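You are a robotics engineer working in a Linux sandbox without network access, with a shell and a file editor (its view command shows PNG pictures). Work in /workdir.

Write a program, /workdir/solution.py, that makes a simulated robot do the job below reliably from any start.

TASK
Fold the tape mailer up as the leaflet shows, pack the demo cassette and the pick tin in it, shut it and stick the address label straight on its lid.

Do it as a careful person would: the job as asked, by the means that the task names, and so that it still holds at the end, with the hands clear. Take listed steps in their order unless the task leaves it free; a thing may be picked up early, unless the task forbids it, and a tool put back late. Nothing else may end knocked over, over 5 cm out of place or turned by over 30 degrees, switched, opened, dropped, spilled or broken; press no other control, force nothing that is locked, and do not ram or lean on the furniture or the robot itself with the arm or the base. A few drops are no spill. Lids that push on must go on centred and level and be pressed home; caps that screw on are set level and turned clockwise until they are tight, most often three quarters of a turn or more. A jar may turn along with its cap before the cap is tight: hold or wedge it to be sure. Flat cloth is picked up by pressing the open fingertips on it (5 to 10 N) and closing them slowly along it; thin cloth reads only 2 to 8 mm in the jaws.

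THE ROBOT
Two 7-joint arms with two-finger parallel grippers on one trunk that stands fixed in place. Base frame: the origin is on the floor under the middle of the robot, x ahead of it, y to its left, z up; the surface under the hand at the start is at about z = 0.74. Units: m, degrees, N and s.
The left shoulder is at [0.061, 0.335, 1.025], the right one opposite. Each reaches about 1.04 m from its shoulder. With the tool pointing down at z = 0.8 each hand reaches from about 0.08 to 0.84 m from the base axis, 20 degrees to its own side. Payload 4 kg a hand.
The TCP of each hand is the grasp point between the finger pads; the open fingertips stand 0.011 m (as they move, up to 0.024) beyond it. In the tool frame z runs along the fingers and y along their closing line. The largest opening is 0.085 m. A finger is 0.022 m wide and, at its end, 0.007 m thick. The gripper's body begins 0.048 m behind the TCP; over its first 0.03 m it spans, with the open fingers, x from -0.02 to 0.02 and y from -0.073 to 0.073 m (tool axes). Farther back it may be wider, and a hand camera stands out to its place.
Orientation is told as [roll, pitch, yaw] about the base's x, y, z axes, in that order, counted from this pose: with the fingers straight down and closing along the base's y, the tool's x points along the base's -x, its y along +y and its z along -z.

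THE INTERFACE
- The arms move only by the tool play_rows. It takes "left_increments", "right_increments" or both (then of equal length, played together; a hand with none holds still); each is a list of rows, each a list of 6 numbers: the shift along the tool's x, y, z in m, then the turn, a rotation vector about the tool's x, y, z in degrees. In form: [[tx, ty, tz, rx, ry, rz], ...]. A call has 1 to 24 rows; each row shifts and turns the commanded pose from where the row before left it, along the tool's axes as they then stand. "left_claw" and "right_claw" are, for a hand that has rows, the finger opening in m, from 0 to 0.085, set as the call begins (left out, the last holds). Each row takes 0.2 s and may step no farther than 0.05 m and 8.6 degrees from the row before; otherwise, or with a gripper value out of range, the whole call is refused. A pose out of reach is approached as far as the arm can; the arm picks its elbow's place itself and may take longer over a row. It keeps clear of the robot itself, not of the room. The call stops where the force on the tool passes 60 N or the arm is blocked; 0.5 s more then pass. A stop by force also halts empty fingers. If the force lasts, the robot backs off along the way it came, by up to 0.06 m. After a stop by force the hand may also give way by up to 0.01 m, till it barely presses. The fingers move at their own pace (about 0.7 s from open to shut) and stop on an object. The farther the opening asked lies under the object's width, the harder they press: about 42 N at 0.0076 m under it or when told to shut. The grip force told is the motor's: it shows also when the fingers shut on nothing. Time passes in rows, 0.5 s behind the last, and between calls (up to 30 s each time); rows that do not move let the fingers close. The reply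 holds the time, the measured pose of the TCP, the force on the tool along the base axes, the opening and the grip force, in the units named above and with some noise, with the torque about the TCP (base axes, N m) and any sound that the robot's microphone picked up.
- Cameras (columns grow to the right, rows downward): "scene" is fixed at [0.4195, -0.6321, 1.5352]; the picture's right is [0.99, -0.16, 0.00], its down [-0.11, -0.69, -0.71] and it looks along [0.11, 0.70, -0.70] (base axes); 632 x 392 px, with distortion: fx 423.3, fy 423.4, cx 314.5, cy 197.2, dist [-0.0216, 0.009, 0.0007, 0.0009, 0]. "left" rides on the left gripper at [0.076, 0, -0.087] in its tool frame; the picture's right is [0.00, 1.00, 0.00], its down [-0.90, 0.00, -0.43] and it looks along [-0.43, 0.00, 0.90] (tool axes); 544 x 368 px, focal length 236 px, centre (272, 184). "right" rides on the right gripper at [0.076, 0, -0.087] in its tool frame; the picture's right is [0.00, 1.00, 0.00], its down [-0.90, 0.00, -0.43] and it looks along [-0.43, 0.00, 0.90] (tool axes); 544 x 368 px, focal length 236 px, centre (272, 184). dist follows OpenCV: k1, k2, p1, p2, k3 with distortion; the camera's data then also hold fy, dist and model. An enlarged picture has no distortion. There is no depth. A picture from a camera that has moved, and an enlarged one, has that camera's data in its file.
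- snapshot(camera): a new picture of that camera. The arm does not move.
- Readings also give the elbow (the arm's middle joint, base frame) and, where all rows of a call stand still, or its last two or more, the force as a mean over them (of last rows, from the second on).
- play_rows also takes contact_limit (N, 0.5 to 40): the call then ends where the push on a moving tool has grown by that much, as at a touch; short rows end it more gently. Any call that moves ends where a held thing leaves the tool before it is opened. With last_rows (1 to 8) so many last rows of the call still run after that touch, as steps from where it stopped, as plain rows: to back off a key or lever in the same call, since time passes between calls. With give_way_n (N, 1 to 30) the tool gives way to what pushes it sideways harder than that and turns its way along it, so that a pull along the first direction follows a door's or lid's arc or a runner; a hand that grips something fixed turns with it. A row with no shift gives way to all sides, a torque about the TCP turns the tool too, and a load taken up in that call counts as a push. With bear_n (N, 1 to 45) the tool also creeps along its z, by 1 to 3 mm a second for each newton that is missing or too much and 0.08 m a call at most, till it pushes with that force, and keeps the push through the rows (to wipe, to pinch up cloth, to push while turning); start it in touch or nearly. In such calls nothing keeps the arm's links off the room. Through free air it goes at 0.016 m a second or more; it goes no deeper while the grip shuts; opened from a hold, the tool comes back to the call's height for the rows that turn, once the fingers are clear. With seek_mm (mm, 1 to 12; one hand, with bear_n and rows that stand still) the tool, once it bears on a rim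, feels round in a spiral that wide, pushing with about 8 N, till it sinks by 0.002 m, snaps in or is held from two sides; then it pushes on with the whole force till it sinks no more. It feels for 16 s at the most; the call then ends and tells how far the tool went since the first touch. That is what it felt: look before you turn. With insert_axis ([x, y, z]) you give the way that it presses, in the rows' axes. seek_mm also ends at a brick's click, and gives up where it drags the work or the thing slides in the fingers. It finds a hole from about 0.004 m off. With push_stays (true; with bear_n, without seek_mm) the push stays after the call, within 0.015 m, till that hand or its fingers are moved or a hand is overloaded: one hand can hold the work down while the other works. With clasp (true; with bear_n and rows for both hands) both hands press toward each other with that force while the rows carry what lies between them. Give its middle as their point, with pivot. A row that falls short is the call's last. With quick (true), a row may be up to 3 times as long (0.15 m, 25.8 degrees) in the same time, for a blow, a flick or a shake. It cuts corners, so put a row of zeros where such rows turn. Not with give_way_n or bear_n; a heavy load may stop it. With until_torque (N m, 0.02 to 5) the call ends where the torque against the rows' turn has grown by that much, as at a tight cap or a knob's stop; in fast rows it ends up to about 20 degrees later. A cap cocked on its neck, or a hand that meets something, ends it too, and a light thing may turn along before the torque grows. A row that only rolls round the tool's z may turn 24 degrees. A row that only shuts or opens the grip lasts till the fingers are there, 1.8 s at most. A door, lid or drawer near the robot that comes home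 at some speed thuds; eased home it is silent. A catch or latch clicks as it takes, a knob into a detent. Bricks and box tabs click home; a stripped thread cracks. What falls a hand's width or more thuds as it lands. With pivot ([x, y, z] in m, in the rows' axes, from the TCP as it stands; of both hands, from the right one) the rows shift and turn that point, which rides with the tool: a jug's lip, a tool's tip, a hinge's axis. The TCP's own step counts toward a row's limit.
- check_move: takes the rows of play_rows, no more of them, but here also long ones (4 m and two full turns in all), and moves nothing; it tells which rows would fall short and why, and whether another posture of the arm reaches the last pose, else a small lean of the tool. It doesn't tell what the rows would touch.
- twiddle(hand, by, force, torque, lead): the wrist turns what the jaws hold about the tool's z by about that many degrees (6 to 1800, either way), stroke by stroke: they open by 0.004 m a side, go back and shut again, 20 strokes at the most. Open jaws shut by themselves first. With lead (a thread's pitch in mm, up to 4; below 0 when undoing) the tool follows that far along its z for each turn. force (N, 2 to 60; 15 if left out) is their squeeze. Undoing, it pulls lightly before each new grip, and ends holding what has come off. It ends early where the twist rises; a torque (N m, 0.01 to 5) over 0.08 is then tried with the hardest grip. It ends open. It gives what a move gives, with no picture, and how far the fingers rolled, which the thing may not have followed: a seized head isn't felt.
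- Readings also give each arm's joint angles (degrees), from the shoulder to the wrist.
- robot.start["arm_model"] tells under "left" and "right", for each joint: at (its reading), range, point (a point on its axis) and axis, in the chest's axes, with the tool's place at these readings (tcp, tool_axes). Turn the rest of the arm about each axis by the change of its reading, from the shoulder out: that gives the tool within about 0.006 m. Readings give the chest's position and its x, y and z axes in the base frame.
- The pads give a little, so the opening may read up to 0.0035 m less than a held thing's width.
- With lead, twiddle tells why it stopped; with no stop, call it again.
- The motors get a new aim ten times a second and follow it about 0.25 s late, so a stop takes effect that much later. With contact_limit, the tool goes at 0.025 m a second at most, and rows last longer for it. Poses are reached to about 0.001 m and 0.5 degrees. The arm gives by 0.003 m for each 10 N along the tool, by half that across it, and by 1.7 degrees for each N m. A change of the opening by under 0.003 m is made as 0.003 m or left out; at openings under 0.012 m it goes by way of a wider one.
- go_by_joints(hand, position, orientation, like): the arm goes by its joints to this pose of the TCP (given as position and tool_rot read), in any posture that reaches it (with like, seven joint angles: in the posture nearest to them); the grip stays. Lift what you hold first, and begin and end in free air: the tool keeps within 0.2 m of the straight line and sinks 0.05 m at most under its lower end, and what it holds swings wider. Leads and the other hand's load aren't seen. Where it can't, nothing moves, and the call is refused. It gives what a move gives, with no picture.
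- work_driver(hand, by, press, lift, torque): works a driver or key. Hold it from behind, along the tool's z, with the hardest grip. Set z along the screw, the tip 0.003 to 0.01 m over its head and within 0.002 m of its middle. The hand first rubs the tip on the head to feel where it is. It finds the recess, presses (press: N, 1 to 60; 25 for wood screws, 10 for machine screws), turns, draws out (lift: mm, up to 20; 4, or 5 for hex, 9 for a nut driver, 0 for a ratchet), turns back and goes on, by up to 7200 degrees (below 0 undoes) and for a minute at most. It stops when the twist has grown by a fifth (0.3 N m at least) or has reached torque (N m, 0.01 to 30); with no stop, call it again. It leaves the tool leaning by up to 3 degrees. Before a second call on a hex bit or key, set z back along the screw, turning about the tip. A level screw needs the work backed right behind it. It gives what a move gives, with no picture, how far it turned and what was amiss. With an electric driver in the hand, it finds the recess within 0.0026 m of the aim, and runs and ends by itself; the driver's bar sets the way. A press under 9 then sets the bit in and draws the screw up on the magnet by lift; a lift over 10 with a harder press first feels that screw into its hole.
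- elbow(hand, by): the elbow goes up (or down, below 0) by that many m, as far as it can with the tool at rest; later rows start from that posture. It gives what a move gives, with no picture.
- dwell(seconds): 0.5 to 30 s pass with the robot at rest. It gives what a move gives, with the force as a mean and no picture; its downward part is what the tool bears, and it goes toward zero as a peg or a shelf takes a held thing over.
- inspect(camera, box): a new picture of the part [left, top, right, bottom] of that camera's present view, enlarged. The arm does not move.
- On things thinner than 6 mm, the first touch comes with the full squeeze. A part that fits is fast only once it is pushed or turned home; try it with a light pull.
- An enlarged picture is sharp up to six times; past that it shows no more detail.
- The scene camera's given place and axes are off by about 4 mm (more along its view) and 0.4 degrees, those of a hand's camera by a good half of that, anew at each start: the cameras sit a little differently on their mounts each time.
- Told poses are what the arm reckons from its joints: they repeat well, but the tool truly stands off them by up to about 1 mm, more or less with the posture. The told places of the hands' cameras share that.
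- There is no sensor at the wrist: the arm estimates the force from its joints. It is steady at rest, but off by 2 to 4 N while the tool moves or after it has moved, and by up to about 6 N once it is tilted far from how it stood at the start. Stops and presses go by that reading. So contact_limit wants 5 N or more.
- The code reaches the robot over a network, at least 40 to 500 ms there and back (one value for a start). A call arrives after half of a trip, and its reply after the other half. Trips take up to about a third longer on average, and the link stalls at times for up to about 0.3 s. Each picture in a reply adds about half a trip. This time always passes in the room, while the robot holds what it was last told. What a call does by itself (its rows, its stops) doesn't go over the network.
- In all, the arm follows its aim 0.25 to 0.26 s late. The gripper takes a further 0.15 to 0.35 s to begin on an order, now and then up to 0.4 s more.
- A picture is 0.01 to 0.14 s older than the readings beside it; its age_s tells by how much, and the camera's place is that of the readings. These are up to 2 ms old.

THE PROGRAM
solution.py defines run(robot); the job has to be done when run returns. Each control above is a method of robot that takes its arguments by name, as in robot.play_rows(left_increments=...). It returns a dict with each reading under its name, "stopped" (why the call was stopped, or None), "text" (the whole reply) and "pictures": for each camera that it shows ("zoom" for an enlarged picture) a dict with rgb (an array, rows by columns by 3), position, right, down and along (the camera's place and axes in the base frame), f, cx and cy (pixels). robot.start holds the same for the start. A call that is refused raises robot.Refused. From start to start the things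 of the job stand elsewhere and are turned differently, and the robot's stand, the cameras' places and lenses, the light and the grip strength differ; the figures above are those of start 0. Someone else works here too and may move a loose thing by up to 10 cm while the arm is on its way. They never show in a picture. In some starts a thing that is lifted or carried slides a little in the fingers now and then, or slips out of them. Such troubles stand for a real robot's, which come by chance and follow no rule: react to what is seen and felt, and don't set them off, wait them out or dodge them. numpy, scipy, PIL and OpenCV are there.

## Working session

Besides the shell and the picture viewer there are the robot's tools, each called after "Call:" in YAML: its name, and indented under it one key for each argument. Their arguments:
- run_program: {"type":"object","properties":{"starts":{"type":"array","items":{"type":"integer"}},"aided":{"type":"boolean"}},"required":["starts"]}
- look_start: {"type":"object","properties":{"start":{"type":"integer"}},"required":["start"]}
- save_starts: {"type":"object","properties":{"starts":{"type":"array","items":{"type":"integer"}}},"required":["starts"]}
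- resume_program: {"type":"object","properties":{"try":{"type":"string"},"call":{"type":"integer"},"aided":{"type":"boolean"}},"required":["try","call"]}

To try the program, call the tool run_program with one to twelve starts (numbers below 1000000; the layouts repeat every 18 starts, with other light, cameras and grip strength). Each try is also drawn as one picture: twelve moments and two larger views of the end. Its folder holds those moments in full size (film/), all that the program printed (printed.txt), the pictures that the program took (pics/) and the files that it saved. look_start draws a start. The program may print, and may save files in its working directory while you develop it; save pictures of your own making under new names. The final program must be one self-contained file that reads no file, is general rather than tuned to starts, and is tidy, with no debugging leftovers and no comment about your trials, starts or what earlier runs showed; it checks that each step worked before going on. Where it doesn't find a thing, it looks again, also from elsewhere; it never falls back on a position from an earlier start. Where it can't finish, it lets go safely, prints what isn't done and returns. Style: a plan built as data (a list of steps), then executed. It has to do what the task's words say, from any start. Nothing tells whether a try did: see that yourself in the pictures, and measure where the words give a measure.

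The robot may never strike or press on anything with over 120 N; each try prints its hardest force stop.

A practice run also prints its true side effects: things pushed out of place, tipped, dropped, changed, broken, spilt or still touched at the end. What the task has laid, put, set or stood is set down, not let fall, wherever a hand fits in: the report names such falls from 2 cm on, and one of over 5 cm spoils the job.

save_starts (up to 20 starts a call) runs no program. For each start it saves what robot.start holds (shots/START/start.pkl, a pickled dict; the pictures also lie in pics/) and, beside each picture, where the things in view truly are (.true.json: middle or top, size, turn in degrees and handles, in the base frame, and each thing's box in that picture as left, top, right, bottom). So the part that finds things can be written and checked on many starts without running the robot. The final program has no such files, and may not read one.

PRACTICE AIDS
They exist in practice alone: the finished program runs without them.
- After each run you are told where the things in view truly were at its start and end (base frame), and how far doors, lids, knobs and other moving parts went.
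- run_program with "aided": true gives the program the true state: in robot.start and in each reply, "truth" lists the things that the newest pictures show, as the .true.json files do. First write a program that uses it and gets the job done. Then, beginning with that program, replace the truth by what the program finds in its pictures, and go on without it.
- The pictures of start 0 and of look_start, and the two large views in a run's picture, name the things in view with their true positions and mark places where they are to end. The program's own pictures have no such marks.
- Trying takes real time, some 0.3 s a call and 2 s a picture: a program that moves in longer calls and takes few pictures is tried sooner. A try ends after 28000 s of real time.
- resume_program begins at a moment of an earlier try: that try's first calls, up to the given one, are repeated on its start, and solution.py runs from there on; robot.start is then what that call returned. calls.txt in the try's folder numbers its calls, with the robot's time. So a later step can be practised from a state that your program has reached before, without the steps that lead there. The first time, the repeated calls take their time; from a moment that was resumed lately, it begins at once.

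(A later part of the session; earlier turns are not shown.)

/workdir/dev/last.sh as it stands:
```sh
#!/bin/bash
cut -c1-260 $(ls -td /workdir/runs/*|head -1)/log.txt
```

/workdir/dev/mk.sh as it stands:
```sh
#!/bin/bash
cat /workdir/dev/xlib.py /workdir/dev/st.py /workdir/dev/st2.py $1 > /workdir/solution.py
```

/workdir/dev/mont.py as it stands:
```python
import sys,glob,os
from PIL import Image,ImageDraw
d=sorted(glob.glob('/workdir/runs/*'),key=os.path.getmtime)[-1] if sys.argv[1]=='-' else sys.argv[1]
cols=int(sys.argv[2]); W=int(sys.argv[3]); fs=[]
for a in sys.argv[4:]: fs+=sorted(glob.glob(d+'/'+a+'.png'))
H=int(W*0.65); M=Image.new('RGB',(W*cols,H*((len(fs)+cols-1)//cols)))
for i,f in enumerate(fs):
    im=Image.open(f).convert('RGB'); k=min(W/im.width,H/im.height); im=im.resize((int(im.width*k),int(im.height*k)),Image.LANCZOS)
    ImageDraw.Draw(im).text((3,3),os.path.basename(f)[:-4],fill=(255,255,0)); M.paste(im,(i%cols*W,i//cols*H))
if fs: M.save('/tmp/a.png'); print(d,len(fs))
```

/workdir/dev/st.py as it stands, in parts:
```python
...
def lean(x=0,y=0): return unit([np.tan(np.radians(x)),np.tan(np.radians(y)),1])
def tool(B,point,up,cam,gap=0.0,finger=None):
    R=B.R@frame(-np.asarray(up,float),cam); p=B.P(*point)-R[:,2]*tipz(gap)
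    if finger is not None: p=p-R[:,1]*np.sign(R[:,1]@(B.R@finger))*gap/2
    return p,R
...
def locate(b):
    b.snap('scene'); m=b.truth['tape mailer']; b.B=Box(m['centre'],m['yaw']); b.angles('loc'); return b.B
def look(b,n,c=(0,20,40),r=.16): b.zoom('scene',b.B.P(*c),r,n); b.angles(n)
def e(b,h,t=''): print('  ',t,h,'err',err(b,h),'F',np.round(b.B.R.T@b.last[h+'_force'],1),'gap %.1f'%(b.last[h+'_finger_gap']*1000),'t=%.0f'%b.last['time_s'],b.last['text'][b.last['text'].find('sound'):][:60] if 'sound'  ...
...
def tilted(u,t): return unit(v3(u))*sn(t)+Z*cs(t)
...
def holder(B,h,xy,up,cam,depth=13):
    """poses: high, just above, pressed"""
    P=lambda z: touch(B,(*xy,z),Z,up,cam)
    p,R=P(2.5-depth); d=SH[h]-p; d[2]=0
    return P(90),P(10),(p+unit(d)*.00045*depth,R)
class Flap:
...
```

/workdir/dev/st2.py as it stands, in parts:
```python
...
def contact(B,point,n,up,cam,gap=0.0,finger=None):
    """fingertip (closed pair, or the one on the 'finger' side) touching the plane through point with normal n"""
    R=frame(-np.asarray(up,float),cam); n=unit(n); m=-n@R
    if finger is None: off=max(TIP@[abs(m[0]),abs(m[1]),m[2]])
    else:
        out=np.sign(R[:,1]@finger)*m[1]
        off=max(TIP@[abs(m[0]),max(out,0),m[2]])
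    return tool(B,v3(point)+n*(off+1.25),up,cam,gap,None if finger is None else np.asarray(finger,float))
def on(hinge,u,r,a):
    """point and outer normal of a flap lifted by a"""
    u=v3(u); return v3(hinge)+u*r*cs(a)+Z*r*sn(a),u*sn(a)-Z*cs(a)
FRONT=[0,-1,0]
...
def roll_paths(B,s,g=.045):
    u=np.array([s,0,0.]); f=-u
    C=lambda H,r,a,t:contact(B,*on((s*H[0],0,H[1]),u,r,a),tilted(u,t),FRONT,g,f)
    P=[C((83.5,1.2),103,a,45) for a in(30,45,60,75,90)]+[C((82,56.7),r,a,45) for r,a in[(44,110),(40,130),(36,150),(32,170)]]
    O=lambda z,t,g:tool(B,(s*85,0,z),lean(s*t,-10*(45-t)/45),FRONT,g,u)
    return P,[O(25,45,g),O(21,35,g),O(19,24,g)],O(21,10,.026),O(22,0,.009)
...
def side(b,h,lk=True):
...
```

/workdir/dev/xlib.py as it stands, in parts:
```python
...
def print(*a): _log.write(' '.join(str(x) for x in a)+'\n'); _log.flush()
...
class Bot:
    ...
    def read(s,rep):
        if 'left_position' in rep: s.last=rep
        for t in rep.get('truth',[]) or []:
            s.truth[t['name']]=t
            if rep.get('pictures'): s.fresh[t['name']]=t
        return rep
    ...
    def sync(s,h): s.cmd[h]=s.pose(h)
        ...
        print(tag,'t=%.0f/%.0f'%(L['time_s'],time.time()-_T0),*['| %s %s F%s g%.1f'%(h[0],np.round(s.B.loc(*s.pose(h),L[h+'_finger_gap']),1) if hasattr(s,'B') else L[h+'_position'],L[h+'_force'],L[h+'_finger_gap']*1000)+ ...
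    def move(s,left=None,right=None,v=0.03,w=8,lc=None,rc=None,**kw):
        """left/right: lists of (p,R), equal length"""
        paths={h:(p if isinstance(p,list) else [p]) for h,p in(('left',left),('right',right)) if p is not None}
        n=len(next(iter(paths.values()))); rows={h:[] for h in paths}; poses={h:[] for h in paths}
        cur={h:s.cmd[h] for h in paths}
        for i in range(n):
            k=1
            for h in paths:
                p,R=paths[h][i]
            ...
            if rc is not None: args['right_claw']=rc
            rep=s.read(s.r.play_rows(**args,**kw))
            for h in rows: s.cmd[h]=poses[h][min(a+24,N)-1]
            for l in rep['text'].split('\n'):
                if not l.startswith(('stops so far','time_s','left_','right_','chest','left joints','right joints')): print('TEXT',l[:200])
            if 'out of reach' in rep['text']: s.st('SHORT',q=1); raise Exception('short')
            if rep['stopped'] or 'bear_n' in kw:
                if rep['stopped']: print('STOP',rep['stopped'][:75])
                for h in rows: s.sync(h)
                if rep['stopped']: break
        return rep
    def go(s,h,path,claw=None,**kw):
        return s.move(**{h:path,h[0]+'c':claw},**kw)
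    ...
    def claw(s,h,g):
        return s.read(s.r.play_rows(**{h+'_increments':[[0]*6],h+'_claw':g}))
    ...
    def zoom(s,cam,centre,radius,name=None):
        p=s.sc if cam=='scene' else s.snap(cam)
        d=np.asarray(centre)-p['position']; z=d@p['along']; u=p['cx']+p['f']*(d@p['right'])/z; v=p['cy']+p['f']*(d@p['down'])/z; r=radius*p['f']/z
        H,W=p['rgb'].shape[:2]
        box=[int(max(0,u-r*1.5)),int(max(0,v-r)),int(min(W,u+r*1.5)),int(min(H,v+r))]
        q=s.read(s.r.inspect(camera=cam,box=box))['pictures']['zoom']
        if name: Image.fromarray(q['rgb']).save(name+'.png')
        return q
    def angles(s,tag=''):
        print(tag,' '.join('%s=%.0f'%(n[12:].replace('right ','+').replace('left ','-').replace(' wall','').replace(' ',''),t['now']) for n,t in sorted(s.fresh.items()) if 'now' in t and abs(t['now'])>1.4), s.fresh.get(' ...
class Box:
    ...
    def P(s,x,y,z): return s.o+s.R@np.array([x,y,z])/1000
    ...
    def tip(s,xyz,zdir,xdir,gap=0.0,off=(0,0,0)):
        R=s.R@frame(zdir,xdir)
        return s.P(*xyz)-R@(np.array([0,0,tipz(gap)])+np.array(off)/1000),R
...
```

View /tmp/a.png

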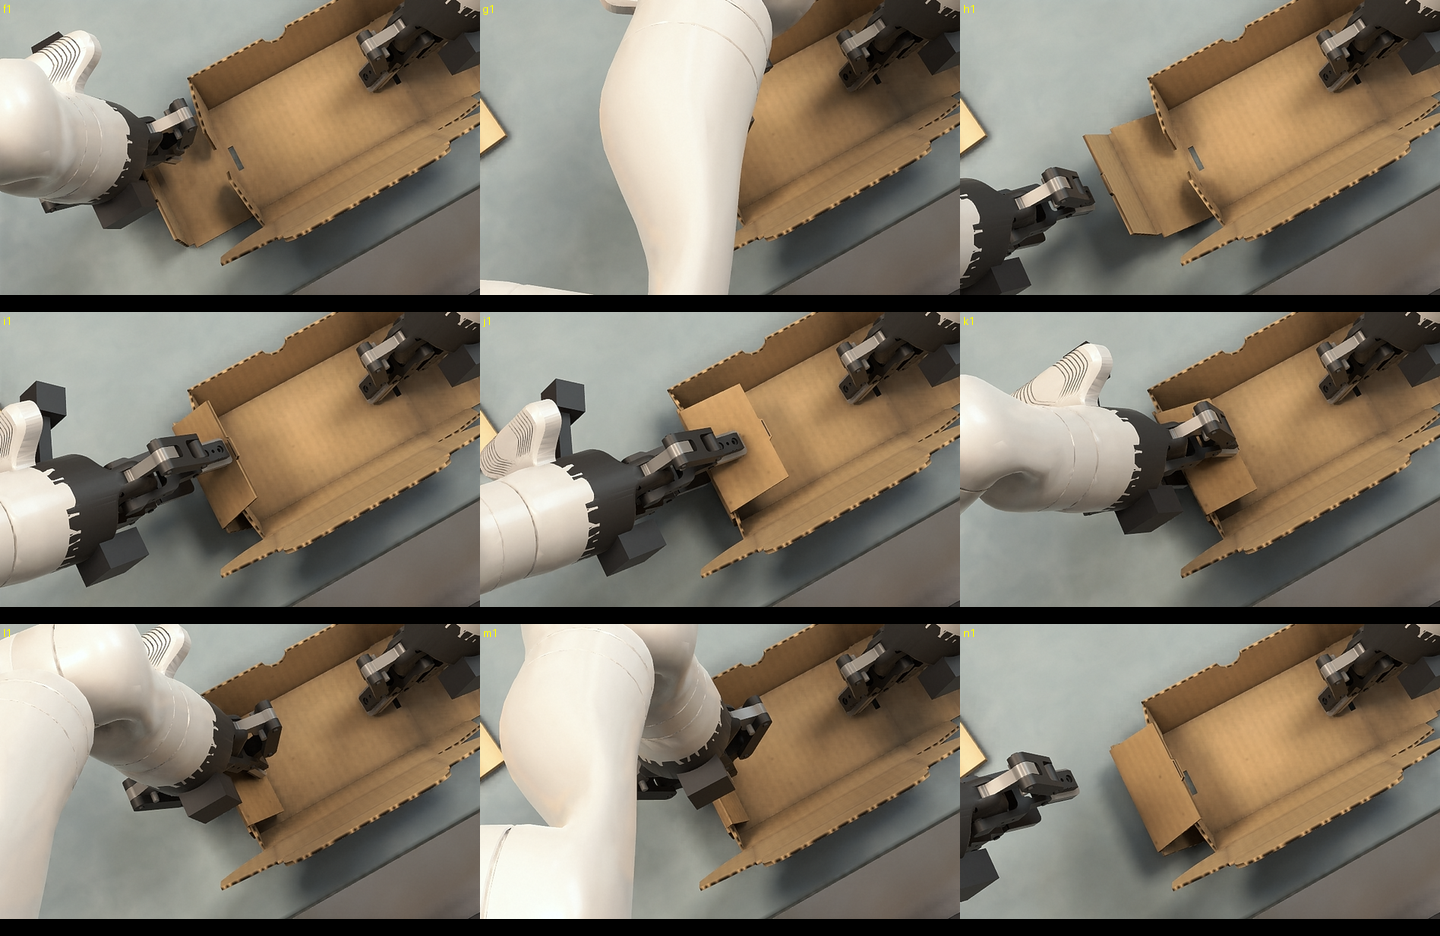

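```bash
cd /workdir/dev; tail -9 ../runs/030_start9/calls.txt; python3 - <<'E'
s=open('xlib.py').read()
s=s.replace("""                for h in rows: s.sync(h)
                if rep['stopped']: break""","""                if rep['stopped'] and 'held thing' in rep['stopped'] and depth<3:
                    k=a+int(rep['stopped'].split('row ')[1].split()[0])-1
                    for h in rows: s.sync(h)
                    return s.move(**{h:poses[h][min(k,N-1):] for h in rows},v=v*1.3,w=max(w,8.5),lc=lc,rc=rc,depth=depth+1,**kw)
                for h in rows: s.sync(h)
                if rep['stopped']: break""")
s=s.replace("lc=None,rc=None,**kw):","lc=None,rc=None,depth=0,**kw):").replace("v=v*1.3,","v=min(v*1.3,.048),")
open('xlib.py','w').write(s)
E
cat > e22.py <<'E'
def run(robot):
    b=Bot(robot); B=locate(b); b.cmd['right']=holder(B,'right',(-52,-8),lean(-35,-5),FRONT)[2]
    h='left'; s=1; P,Q,c,d=roll_paths(B,s); LK=lambda n:look(b,n+str(s),(s*70,0,50),.1)
    b.go(h,d); e(b,h,'moved'); LK('a')
    b.claw(h,0); e(b,h,'shut'); print(b.last['text']); LK('b')
    b.claw(h,.035); e(b,h,'open'); LK('c')
    up=lambda P,d,dz=0:(P[0]-P[1][:,2]*d+Z*dz,P[1])
    b.go(h,[up(d,.06),tool(B,(s*120,-20,130),lean(s*30,0),FRONT)]); LK('d'); b.zoom('left',B.P(80,0,30),.08,'e1'); b.angles()
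E
./mk.sh e22.py
```

```text
78 134.5 s play_rows
79 134.7 s inspect
80 136.3 s play_rows
81 136.5 s inspect
82 138.7 s play_rows
83 138.9 s inspect
84 141.1 s play_rows
85 143.3 s play_rows
86 143.6 s inspect
```

Call:
resume_program:
  try: "030_start9"
  call: 80
  aided: true

```text
start 9: the program ran to its end; ended at 148 s after 13 calls; force stops 0; side effects: post box is still touched; picture: runs/031_start9/film.png
truly, at the start (base frame, m): tape mailer middle [0.494, 0.085, 0.741], turned 153.0 degrees; demo cassette middle [0.575, 0.369, 0.786], turned 9.0 degrees; tape mailer inside top [0.492, 0.082, 0.743], turned 153.0 degrees; pick tin middle [0.587, 0.3, 0.76], turned 9.0 degrees; address label middle [0.46, -0.27, 0.816], turned -75.0 degrees; order board middle [0.58, 0.339, 0.751], turned 9.0 degrees; tape mailer right front ear middle [0.438, 0.198, 0.741], turned to -0.0 degrees (shut 90.0, open 0.0); tape mailer front wall middle [0.529, 0.153, 0.741], turned to 0.0 degrees (shut 90.0, open 0.0); tape mailer lid middle [0.426, -0.05, 0.741], turned to -0.0 degrees (shut 90.0, open 0.0); tape mailer left lid wing middle [0.507, -0.091, 0.741], turned to 0.0 degrees (shut 90.0, open 0.0); tape mailer tuck flap middle [0.393, -0.113, 0.741], turned to -0.0 degrees (shut 90.0, open 0.0); tape mailer left front ear middle [0.618, 0.107, 0.741], turned to -0.0 degrees (shut 90.0, open 0.0); label feeder middle [0.513, -0.256, 0.777], turned -75.0 degrees; tape mailer back wall middle [0.46, 0.017, 0.741], turned to -0.0 degrees (shut 90.0, open 0.0); tape mailer right outer wall middle [0.395, 0.136, 0.741], turned to -0.0 degrees (shut 90.0, open 0.0); tape mailer left back ear middle [0.55, -0.027, 0.741], turned to 0.0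 degrees (shut 90.0, open 0.0)
truly, at the end (base frame, m): tape mailer middle [0.422, 0.038, 0.741], turned 90.0 degrees; demo cassette middle [0.575, 0.369, 0.786], turned 9.0 degrees; tape mailer inside top [0.418, 0.038, 0.743], turned 90.0 degrees; pick tin middle [0.587, 0.3, 0.76], turned 9.0 degrees; address label middle [0.46, -0.27, 0.816], turned -75.0 degrees; tape mailer left outer wall middle [0.421, -0.073, 0.742], turned to 0.8 degrees (shut 90.0, open 0.0); tape mailer left front ear middle [0.481, -0.064, 0.766], turned to -0.5 degrees (shut 90.0, open 0.0); tape mailer left back ear middle [0.363, -0.063, 0.766], turned to -0.6 degrees (shut 90.0, open 0.0); tape mailer left wall top middle [0.421, -0.104, 0.742], turned to 0.0 degrees (shut 90.0, open 0.0); tape mailer right inner wall middle [0.422, 0.134, 0.804], turned to 73.4 degrees (shut 90.0, open 0.0); tape mailer front wall middle [0.481, 0.037, 0.767], turned to 67.8 degrees (shut 90.0, open 0.0); tape mailer left inner wall middle [0.421, -0.134, 0.743], turned to -0.0 degrees (shut 90.0, open 0.0); tape mailer back wall middle [0.363, 0.038, 0.767], turned to 68.0 degrees (shut 90.0, open 0.0); tape mailer right wall top middle [0.423, 0.157, 0.788], turned to 25.4 degrees (shut 90.0, open 0.0); tape mailer left lid wing middle [0.34, -0.054, 0.839], turned to -0.4 degrees (shut 90.0, open 0.0); tape mailer right lid wing middle [0.342, 0.13, 0.839], turned to 0.8 degrees (shut 90.0, open 0.0)
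truly, parts that move: tape mailer right front ear turns from 90 (shut) to 0 (open) degrees: -0 at the start, -0 to 97.7 on the way, 89.1 at the end; tape mailer front wall turns from 90 (shut) to 0 (open) degrees: 0 at the start, 0 to 67.9 on the way, 67.8 at the end; tape mailer lid turns from 90 (shut) to 0 (open) degrees: -0 at the start, -0 to 8.3 on the way, 8.3 at the end; tape mailer left lid wing turns from 90 (shut) to 0 (open) degrees: 0 at the start, -0.4 to 0 on the way, -0.4 at the end; tape mailer tuck flap turns from 90 (shut) to 0 (open) degrees: -0 at the start, -0 to -0 on the way, -0 at the end; tape mailer left front ear turns from 90 (shut) to 0 (open) degrees: -0 at the start, -0.5 to -0 on the way, -0.5 at the end; tape mailer back wall turns from 90 (shut) to 0 (open) degrees: -0 at the start, -0 to 68.3 on the way, 68 at the end; tape mailer right outer wall turns from 90 (shut) to 0 (open) degrees: -0 at the start, -0 to 93.2 on the way, 89.3 at the end
```

```bash
cd /workdir/dev; ./last.sh; python3 mont.py - 3 480 '[a-e]1' 2>&1 | tail -1
```

```text
loc back=68 front=68 +backear=90 +frontear=90 +inner=131 +outer=90 +walltop=16 [0.42, 0.03, 0.741] 90.0
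TEXT stopped in row 2 (left hand): the held thing left the tool; the commanded pose is now the measured one
STOP stopped in row 2 (left hand): the held thing left the tool; the commanded p
   moved left err [-0.7  0.1  1.1] F [-4.8  0.1  2.8] gap 26.7 t=139 
a1 back=68 front=68 +backear=90 +frontear=90 +inner=128 +outer=90 +walltop=28 [0.421, 0.036, 0.741] 90.0
   shut left err [2.3 0.  0.3] F [0.8 0.  3.9] gap 17.6 t=141 
time_s: 141.2
left_position: [0.4241, 0.1128, 0.7857]
left_tool_rot: [-0.4, -10.0, 179.8]
left_force: [0.0, 0.8, 3.9]
left_mean force: [-0.03, -2.1, 3.14]
left_wrist_torque: [0.47, -0.08, -0.2]
left_finger_gap: 0.0176
left_finger_force: 26.4
left_joint angles: [29.9, 41.7, 3.6, 100.7, -8.9, 47.3, -20.2]
left_elbow: [0.3048, 0.1949, 1.3393]
right_position: [0.4259, -0.0381, 0.7648]
right_tool_rot: [-35.6, -2.9, -177.6]
right_force: [1.1, -0.7, 2.5]
right_mean force: [1.07, -1.0, 2.59]
right_wrist_torque: [0.41, -0.14, 0.22]
right_finger_gap: 0.0
right_finger_force: 21.6
right_joint angles: [-8.1, 53.6, -35.6, 114.6, -31.0, 14.6, 17.5]
right_elbow: [0.3921, -0.384, 1.278]
left joints allow a turn about the tool's z of: [260.0, -200.0]
chest position: [-0.0001, -0.0002, 1.0248]
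chest axes: [[1.0, 0.0, 0.0001], [0.0, 1.0, 0.0], [-0.0001, 0.0, 1.0]]
b1 back=68 front=68 +backear=90 +frontear=90 +inner=126 +outer=91 +walltop=41 [0.421, 0.037, 0.741] 90.0
   open left err [4.8 0.3 0.2] F [-1.   1.4  0.1] gap 35.1 t=144 
c1 back=68 front=68 +backear=89 +frontear=89 +inner=116 +outer=89 +walltop=42 [0.421, 0.037, 0.741] 90.0
d1 back=68 front=68 +inner=73 +walltop=25 [0.422, 0.038, 0.741] 90.0
 back=68 front=68 +inner=73 +walltop=25 [0.422, 0.038, 0.741] 90.0
/workdir/runs/031_start9 5
```

View /tmp/a.png

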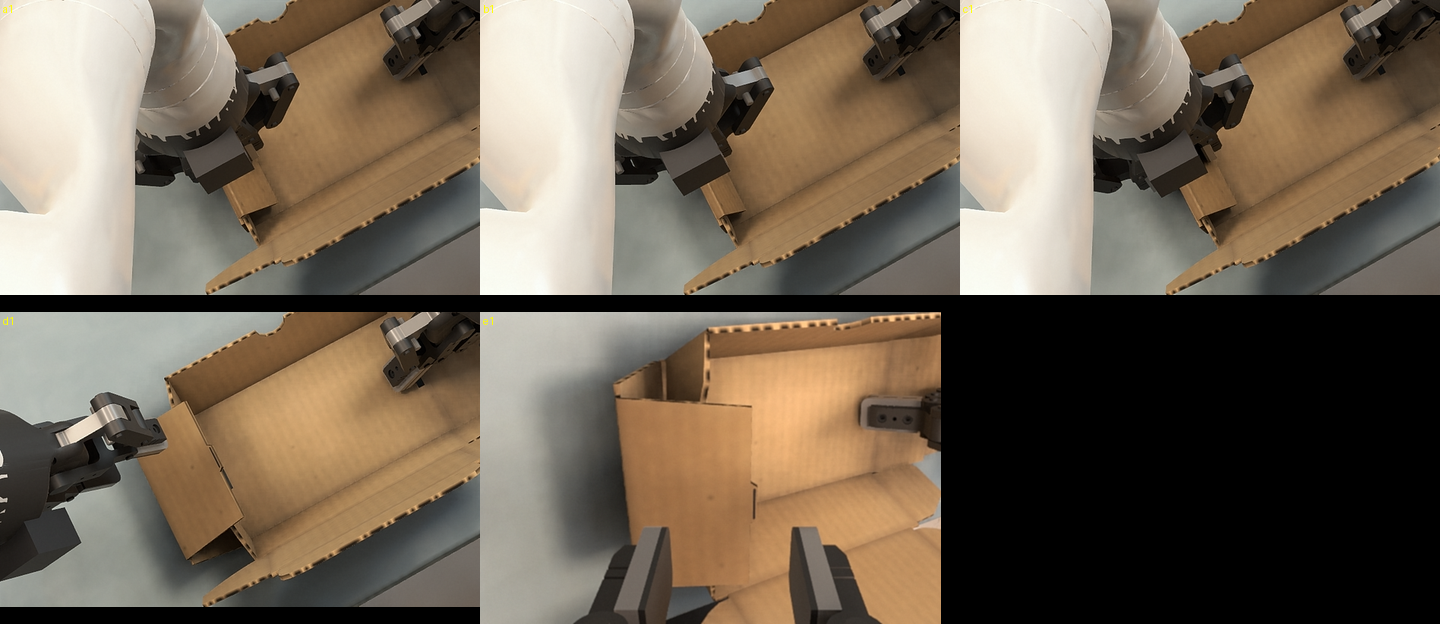

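```bash
cd /workdir/dev
cat > e23.py <<'E'
def run(robot):
    b=Bot(robot); B=locate(b); h='left'; o='right'; u=np.array([0,-1.,0]); cam=[1,0,0]
    hold=holder(B,o,(-120,0),lean(-35,0),FRONT)
    F=Flap(B,(24,-49),(0,-1),55.5,cam)
    b.move(left=[F.tip(45,90,10)]*3+[F.tip(45,90,10),F.tip(42,38,10)],right=[tool(B,(-170,0,150),lean(-35,0),FRONT),hold[0],hold[0],hold[1],hold[2]],lc=0,rc=0,v=.03)
    A=lambda a:contact(B,*on((24,-49,1.2),u,45,a),tilted(u,10),cam)
    def rest(n): b.go(h,[A(120),A(95),A(80),A(65)]); look(b,n,(0,-40,20),.1)
    for n,top,wait in(('a',146,0),('b',146,15),('c',165,0),('d',180,0),('e',192,0)):
        b.go(h,[A(a) for a in(80,95,110,125,140,top)]); e(b,h,n); look(b,n+'0',(0,-40,20),.1)
        if wait: b.read(b.r.dwell(seconds=wait))
        rest(n+'1')
E
./mk.sh e23.py
```

```text
(no output)
```

Call:
resume_program:
  try: "019_start9"
  call: 23
  aided: true

```text
start 9: the program ran to its end; ended at 90 s after 25 calls; force stops 0; side effects: post box left side is still touched; picture: runs/032_start9/film.png
truly, at the start (base frame, m): tape mailer middle [0.494, 0.085, 0.741], turned 153.0 degrees; demo cassette middle [0.575, 0.369, 0.786], turned 9.0 degrees; tape mailer inside top [0.492, 0.082, 0.743], turned 153.0 degrees; pick tin middle [0.587, 0.3, 0.76], turned 9.0 degrees; address label middle [0.46, -0.27, 0.816], turned -75.0 degrees; order board middle [0.58, 0.339, 0.751], turned 9.0 degrees; tape mailer right front ear middle [0.438, 0.198, 0.741], turned to -0.0 degrees (shut 90.0, open 0.0); tape mailer front wall middle [0.529, 0.153, 0.741], turned to 0.0 degrees (shut 90.0, open 0.0); tape mailer lid middle [0.426, -0.05, 0.741], turned to -0.0 degrees (shut 90.0, open 0.0); tape mailer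 left lid wing middle [0.507, -0.091, 0.741], turned to 0.0 degrees (shut 90.0, open 0.0); tape mailer tuck flap middle [0.393, -0.113, 0.741], turned to -0.0 degrees (shut 90.0, open 0.0); tape mailer left front ear middle [0.618, 0.107, 0.741], turned to -0.0 degrees (shut 90.0, open 0.0); label feeder middle [0.513, -0.256, 0.777], turned -75.0 degrees; tape mailer back wall middle [0.46, 0.017, 0.741], turned to -0.0 degrees (shut 90.0, open 0.0); tape mailer right outer wall middle [0.395, 0.136, 0.741], turned to -0.0 degrees (shut 90.0, open 0.0); tape mailer left back ear middle [0.55, -0.027, 0.741], turned to 0.0 degrees (shut 90.0, open 0.0)
truly, at the end (base frame, m): tape mailer middle [0.526, 0.039, 0.741], turned 91.0 degrees; demo cassette middle [0.575, 0.369, 0.786], turned 9.0 degrees; tape mailer inside top [0.522, 0.039, 0.743], turned 91.0 degrees; pick tin middle [0.587, 0.3, 0.76], turned 9.0 degrees; address label middle [0.46, -0.27, 0.816], turned -75.0 degrees; tape mailer left wall top middle [0.529, -0.103, 0.741], turned to 0.8 degrees (shut 90.0, open 0.0); tape mailer left outer wall middle [0.528, -0.072, 0.741], turned to -0.1 degrees (shut 90.0, open 0.0); tape mailer left inner wall middle [0.529, -0.133, 0.742], turned to -0.0 degrees (shut 90.0, open 0.0); tape mailer front wall middle [0.577, 0.04, 0.769], turned to 85.7 degrees (shut 90.0, open 0.0); tape mailer left front ear middle [0.581, -0.061, 0.767], turned to -6.5 degrees (shut 90.0, open 0.0); tape mailer left back ear middle [0.453, -0.063, 0.742], turned to 0.2 degrees (shut 90.0, open 0.0); tape mailer right front ear middle [0.578, 0.141, 0.767], turned to -6.5 degrees (shut 90.0, open 0.0); tape mailer right outer wall middle [0.524, 0.15, 0.742], turned to 0.1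 degrees (shut 90.0, open 0.0); tape mailer back wall middle [0.45, 0.038, 0.742], turned to 0.0 degrees (shut 90.0, open 0.0); tape mailer left lid wing middle [0.376, -0.055, 0.742], turned to 0.2 degrees (shut 90.0, open 0.0); label feeder middle [0.513, -0.256, 0.777], turned -75.0 degrees
truly, parts that move: tape mailer right front ear turns from 90 (shut) to 0 (open) degrees: -0 at the start, -16.1 to -0 on the way, -6.5 at the end; tape mailer front wall turns from 90 (shut) to 0 (open) degrees: 0 at the start, 0 to 145.9 on the way, 85.7 at the end; tape mailer lid turns from 90 (shut) to 0 (open) degrees: -0 at the start, -0 to -0 on the way, -0 at the end; tape mailer left lid wing turns from 90 (shut) to 0 (open) degrees: 0 at the start, 0 to 0.2 on the way, 0.2 at the end; tape mailer tuck flap turns from 90 (shut) to 0 (open) degrees: -0 at the start, -0 to -0 on the way, -0 at the end; tape mailer left front ear turns from 90 (shut) to 0 (open) degrees: -0 at the start, -16.3 to -0 on the way, -6.5 at the end; tape mailer back wall turns from 90 (shut) to 0 (open) degrees: -0 at the start, -0 to 0.2 on the way, 0 at the end; tape mailer right outer wall turns from 90 (shut) to 0 (open) degrees: -0 at the start, -0 to 0.2 on the way, 0.1 at the end
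```

```bash
cd /workdir/dev; ./last.sh
```

```text
loc front=74 [0.529, 0.039, 0.742] 90.0
   a left err [-0.1 -2.7  3.7] F [ 0.1 -5.   3.2] gap 0.0 t=52 
a0 front=138 -frontear=-4 +frontear=-3 [0.528, 0.039, 0.741] 90.0
a1 front=59 [0.528, 0.039, 0.741] 90.0
   b left err [ 0.2 -2.6  3.1] F [-0.4 -5.   1.8] gap 0.0 t=57 
b0 front=138 -frontear=-4 +frontear=-3 [0.527, 0.039, 0.741] 91.0
b1 front=82 [0.526, 0.039, 0.741] 91.0
   c left err [-0.2 -7.9 14.7] F [ 2.4 -6.3 19.5] gap 0.0 t=77 
c0 front=142 -frontear=-9 +frontear=-8 [0.526, 0.039, 0.741] 91.0
c1 front=59 [0.526, 0.039, 0.741] 91.0
   d left err [ -0.3 -10.9  22.7] F [ 2.  -5.5 31.9] gap 0.0 t=82 
d0 front=145 -frontear=-12 +frontear=-11 [0.526, 0.039, 0.741] 91.0
d1 front=85 -frontear=-5 +frontear=-5 [0.526, 0.039, 0.741] 91.0
   e left err [ -1.5 -11.9  27.4] F [ 3.8 -6.  37.5] gap 0.0 t=87 
e0 front=146 -frontear=-16 +frontear=-16 [0.526, 0.039, 0.741] 91.0
e1 front=86 -frontear=-6 +frontear=-6 [0.526, 0.039, 0.741] 91.0
```

```bash
cd /workdir/dev; ls; cat mk.sh last.sh
```

```text
blank_ortho.npy
c1.py
col.py
e1.py
e10.py
e11.py
e12.py
e13.py
e14.py
e15.py
e16.py
e17.py
e18.py
e19.py
e2.py
e20.py
e21.py
e22.py
e23.py
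e3.py
e4.py
e5.py
e6.py
e7.py
e8.py
e9.py
feas.py
last.sh
mk.sh
mont.py
ortho.py
st.py
st2.py
xlib.py
#!/bin/bash
cat /workdir/dev/xlib.py /workdir/dev/st.py /workdir/dev/st2.py $1 > /workdir/solution.py
#!/bin/bash
cut -c1-260 $(ls -td /workdir/runs/*|head -1)/log.txt
```

```bash
cd /workdir/dev; cat xlib.py
```

```text
import numpy as np, cv2, time
from PIL import Image
from scipy.spatial.transform import Rotation as Rot
_log=open('log.txt','w'); _T0=time.time()
def print(*a): _log.write(' '.join(str(x) for x in a)+'\n'); _log.flush()
R0=np.diag([-1.,1.,-1.])
def unit(v):
    v=np.asarray(v,float); return v/np.linalg.norm(v)
def rot(axis,deg): return Rot.from_rotvec(unit(axis)*np.radians(deg)).as_matrix()
def Rz(a): return rot([0,0,1],a)
def frame(z,x):
    z=unit(z); x=unit(np.asarray(x,float)-z*np.dot(x,z)); return np.column_stack([x,np.cross(z,x),z])
def tipz(gap):
    g=np.clip(gap,0,0.085)
    return float(np.interp(g,[0,.02,.04,.06,.075,.085],[.024,.0235,.0218,.0185,.0145,.011]))
class Bot:
    def __init__(s,robot):
        s.r=robot; s.last=robot.start; s.cmd={}; s.n=0; s.truth={}; s.fresh={}
        s.read(robot.start); s.sc=robot.start.get('pictures',{}).get('scene')
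        if s.sc is None: s.sc=s.snap('scene')
        if 'left_position' not in robot.start: s.read(robot.dwell(seconds=.5))
        for h in ('left','right'): s.sync(h)
    def read(s,rep):
        if 'left_position' in rep: s.last=rep
        for t in rep.get('truth',[]) or []:
            s.truth[t['name']]=t
            if rep.get('pictures'): s.fresh[t['name']]=t
        return rep
    def pose(s,h):
        return np.array(s.last[h+'_position'],float), Rot.from_euler('xyz',s.last[h+'_tool_rot'],degrees=True).as_matrix()@R0
    def sync(s,h): s.cmd[h]=s.pose(h)
    def st(s,tag='',q=False):
        L=s.last
        print(tag,'t=%.0f/%.0f'%(L['time_s'],time.time()-_T0),*['| %s %s F%s g%.1f'%(h[0],np.round(s.B.loc(*s.pose(h),L[h+'_finger_gap']),1) if hasattr(s,'B') else L[h+'_position'],L[h+'_force'],L[h+'_finger_gap']*1000)+(' q%s'%[round(a) for a in L[h+'_joint angles']] if q else '') for h in('left','right')])
    def move(s,left=None,right=None,v=0.03,w=8,lc=None,rc=None,depth=0,**kw):
        """left/right: lists of (p,R), equal length"""
        paths={h:(p if isinstance(p,list) else [p]) for h,p in(('left',left),('right',right)) if p is not None}
        n=len(next(iter(paths.values()))); rows={h:[] for h in paths}; poses={h:[] for h in paths}
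        cur={h:s.cmd[h] for h in paths}
        for i in range(n):
            k=1
            for h in paths:
                p,R=paths[h][i]
                k=max(k,int(np.ceil(max(np.linalg.norm(p-cur[h][0])/v,np.degrees(Rot.from_matrix(cur[h][1].T@R).magnitude())/w)-1e-6)))
            for h in paths:
                p0,Ra=cur[h]; p,R=paths[h][i]; rv=Rot.from_matrix(Ra.T@R).as_rotvec(); pp,Rp=p0,Ra
                for j in range(1,k+1):
                    pj=p0+(p-p0)*j/k; Rj=Ra@Rot.from_rotvec(rv*j/k).as_matrix()
                    rows[h].append([*map(float,Rp.T@(pj-pp)),*map(float,np.degrees(rv/k))]); poses[h].append((pj,Rj)); pp,Rp=pj,Rj
                cur[h]=(np.array(p,float),R)
        N=len(next(iter(rows.values())))
        for a in range(0,N,24):
            args={h+'_increments':rows[h][a:a+24] for h in rows}
            if lc is not None: args['left_claw']=lc
            if rc is not None: args['right_claw']=rc
            rep=s.read(s.r.play_rows(**args,**kw))
            for h in rows: s.cmd[h]=poses[h][min(a+24,N)-1]
            for l in rep['text'].split('\n'):
                if not l.startswith(('stops so far','time_s','left_','right_','chest','left joints','right joints')): print('TEXT',l[:200])
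            if 'out of reach' in rep['text']: s.st('SHORT',q=1); raise Exception('short')
            if rep['stopped'] or 'bear_n' in kw:
                if rep['stopped']: print('STOP',rep['stopped'][:75])
                if rep['stopped'] and 'held thing' in rep['stopped'] and depth<3:
                    k=a+int(rep['stopped'].split('row ')[1].split()[0])-1
                    for h in rows: s.sync(h)
                    return s.move(**{h:poses[h][min(k,N-1):] for h in rows},v=min(v*1.3,.048),w=max(w,8.5),lc=lc,rc=rc,depth=depth+1,**kw)
                for h in rows: s.sync(h)
                if rep['stopped']: break
        return rep
    def go(s,h,path,claw=None,**kw):
        return s.move(**{h:path,h[0]+'c':claw},**kw)
    def check(s,h,path,tag=''):
        p0,Ra=s.cmd[h]; rows=[]
        for p,R in path: rows.append([*map(float,Ra.T@(p-p0)),*map(float,np.degrees(Rot.from_matrix(Ra.T@R).as_rotvec()))]); p0,Ra=p,R
        t=s.r.check_move(**{h+'_increments':rows})['text']; print('CHECK',tag,t[:250].replace('\n',' | '))
    def claw(s,h,g):
        return s.read(s.r.play_rows(**{h+'_increments':[[0]*6],h+'_claw':g}))
    def snap(s,cam,name=None):
        p=s.read(s.r.snapshot(camera=cam))['pictures'][cam]
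        if name: Image.fromarray(p['rgb']).save(name+'.png')
        return p
    def zoom(s,cam,centre,radius,name=None):
        p=s.sc if cam=='scene' else s.snap(cam)
        d=np.asarray(centre)-p['position']; z=d@p['along']; u=p['cx']+p['f']*(d@p['right'])/z; v=p['cy']+p['f']*(d@p['down'])/z; r=radius*p['f']/z
        H,W=p['rgb'].shape[:2]
        box=[int(max(0,u-r*1.5)),int(max(0,v-r)),int(min(W,u+r*1.5)),int(min(H,v+r))]
        q=s.read(s.r.inspect(camera=cam,box=box))['pictures']['zoom']
        if name: Image.fromarray(q['rgb']).save(name+'.png')
        return q
    def angles(s,tag=''):
        print(tag,' '.join('%s=%.0f'%(n[12:].replace('right ','+').replace('left ','-').replace(' wall','').replace(' ',''),t['now']) for n,t in sorted(s.fresh.items()) if 'now' in t and abs(t['now'])>1.4), s.fresh.get('tape mailer',{}).get('centre'),s.fresh.get('tape mailer',{}).get('yaw')); s.fresh={}
class Box:
    def __init__(s,c,yaw,z=0.74): s.o=np.array([c[0],c[1],z]); s.R=Rz(yaw)
    def P(s,x,y,z): return s.o+s.R@np.array([x,y,z])/1000
    def loc(s,p,R,gap=0): return s.R.T@(p+R[:,2]*tipz(gap)-s.o)*1000
    def tip(s,xyz,zdir,xdir,gap=0.0,off=(0,0,0)):
        R=s.R@frame(zdir,xdir)
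        return s.P(*xyz)-R@(np.array([0,0,tipz(gap)])+np.array(off)/1000),R
class Kin:
    def __init__(s,m,chest=(0,0,1.0247)):
        s.at=np.array(m['at']); s.rng=np.array(m['range']); s.pt=np.array(m['point'])+chest; s.ax=np.array([unit(a) for a in m['axis']])
        s.tcp=np.array(m['tcp'])+chest; s.R=Rot.from_matrix(np.array(m['tool_axes']).T).as_matrix()
    def fk(s,q):
        Rs=Rot.from_rotvec(s.ax*np.radians(q-s.at)[:,None]).as_matrix()
        R=np.eye(3); t=np.zeros(3); P=[];A=[]
        for i in range(7):
            P.append(R@s.pt[i]+t); A.append(R@s.ax[i])
            t=t+R@(s.pt[i]-Rs[i]@s.pt[i]); R=R@Rs[i]
        return R@s.tcp+t,R@s.R,np.array(P),np.array(A)
    def ik(s,p,R,q0,centre=0.0,it=60):
        q=np.array(q0,float); mid=s.rng.mean(1); half=(s.rng[:,1]-s.rng[:,0])/2
        for i in range(it):
            pc,Rc,P,A=s.fk(q)
            e=np.r_[p-pc,.3*Rot.from_matrix(R@Rc.T).as_rotvec()]
            if np.abs(e).max()<1e-4 and (centre==0 or i>25): break
            J=np.vstack([np.cross(A,pc-P).T,.3*A.T]); Ji=J.T@np.linalg.inv(J@J.T+1e-4*np.eye(6))
            dq=Ji@e
            if centre and i<it-10: dq+=(np.eye(7)-Ji@J)@(-centre*((q-mid)/half)**5)
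            dq*=min(1,.3/max(np.abs(dq).max(),1e-9))
            q=np.clip(q+np.degrees(dq),s.rng[:,0],s.rng[:,1])
        return q,np.abs(e).max()
HOME={'left':[0,30,0,80,0,70,0],'right':[0,30,0,80,0,70,0]}
def eul(R): return [float(a) for a in Rot.from_matrix(R@R0.T).as_euler('xyz',degrees=True)]
def jgo(b,h,pose,like=None):
    kw={} if like is None else {'like':[float(a) for a in like]}
    b.read(b.r.go_by_joints(hand=h,position=[float(a) for a in pose[0]],orientation=eul(pose[1]),**kw)); b.sync(h); b.go(h,pose)
np.set_printoptions(suppress=True)
def about(pose,point,axis,deg):
    Q=rot(axis,deg); return point+Q@(pose[0]-point),Q@pose[1]
def err(b,h): return np.round(b.B.R.T@(b.pose(h)[0]-b.cmd[h][0])*1000,1)
def cs(t): return np.cos(np.radians(t))
def sn(t): return np.sin(np.radians(t))
```

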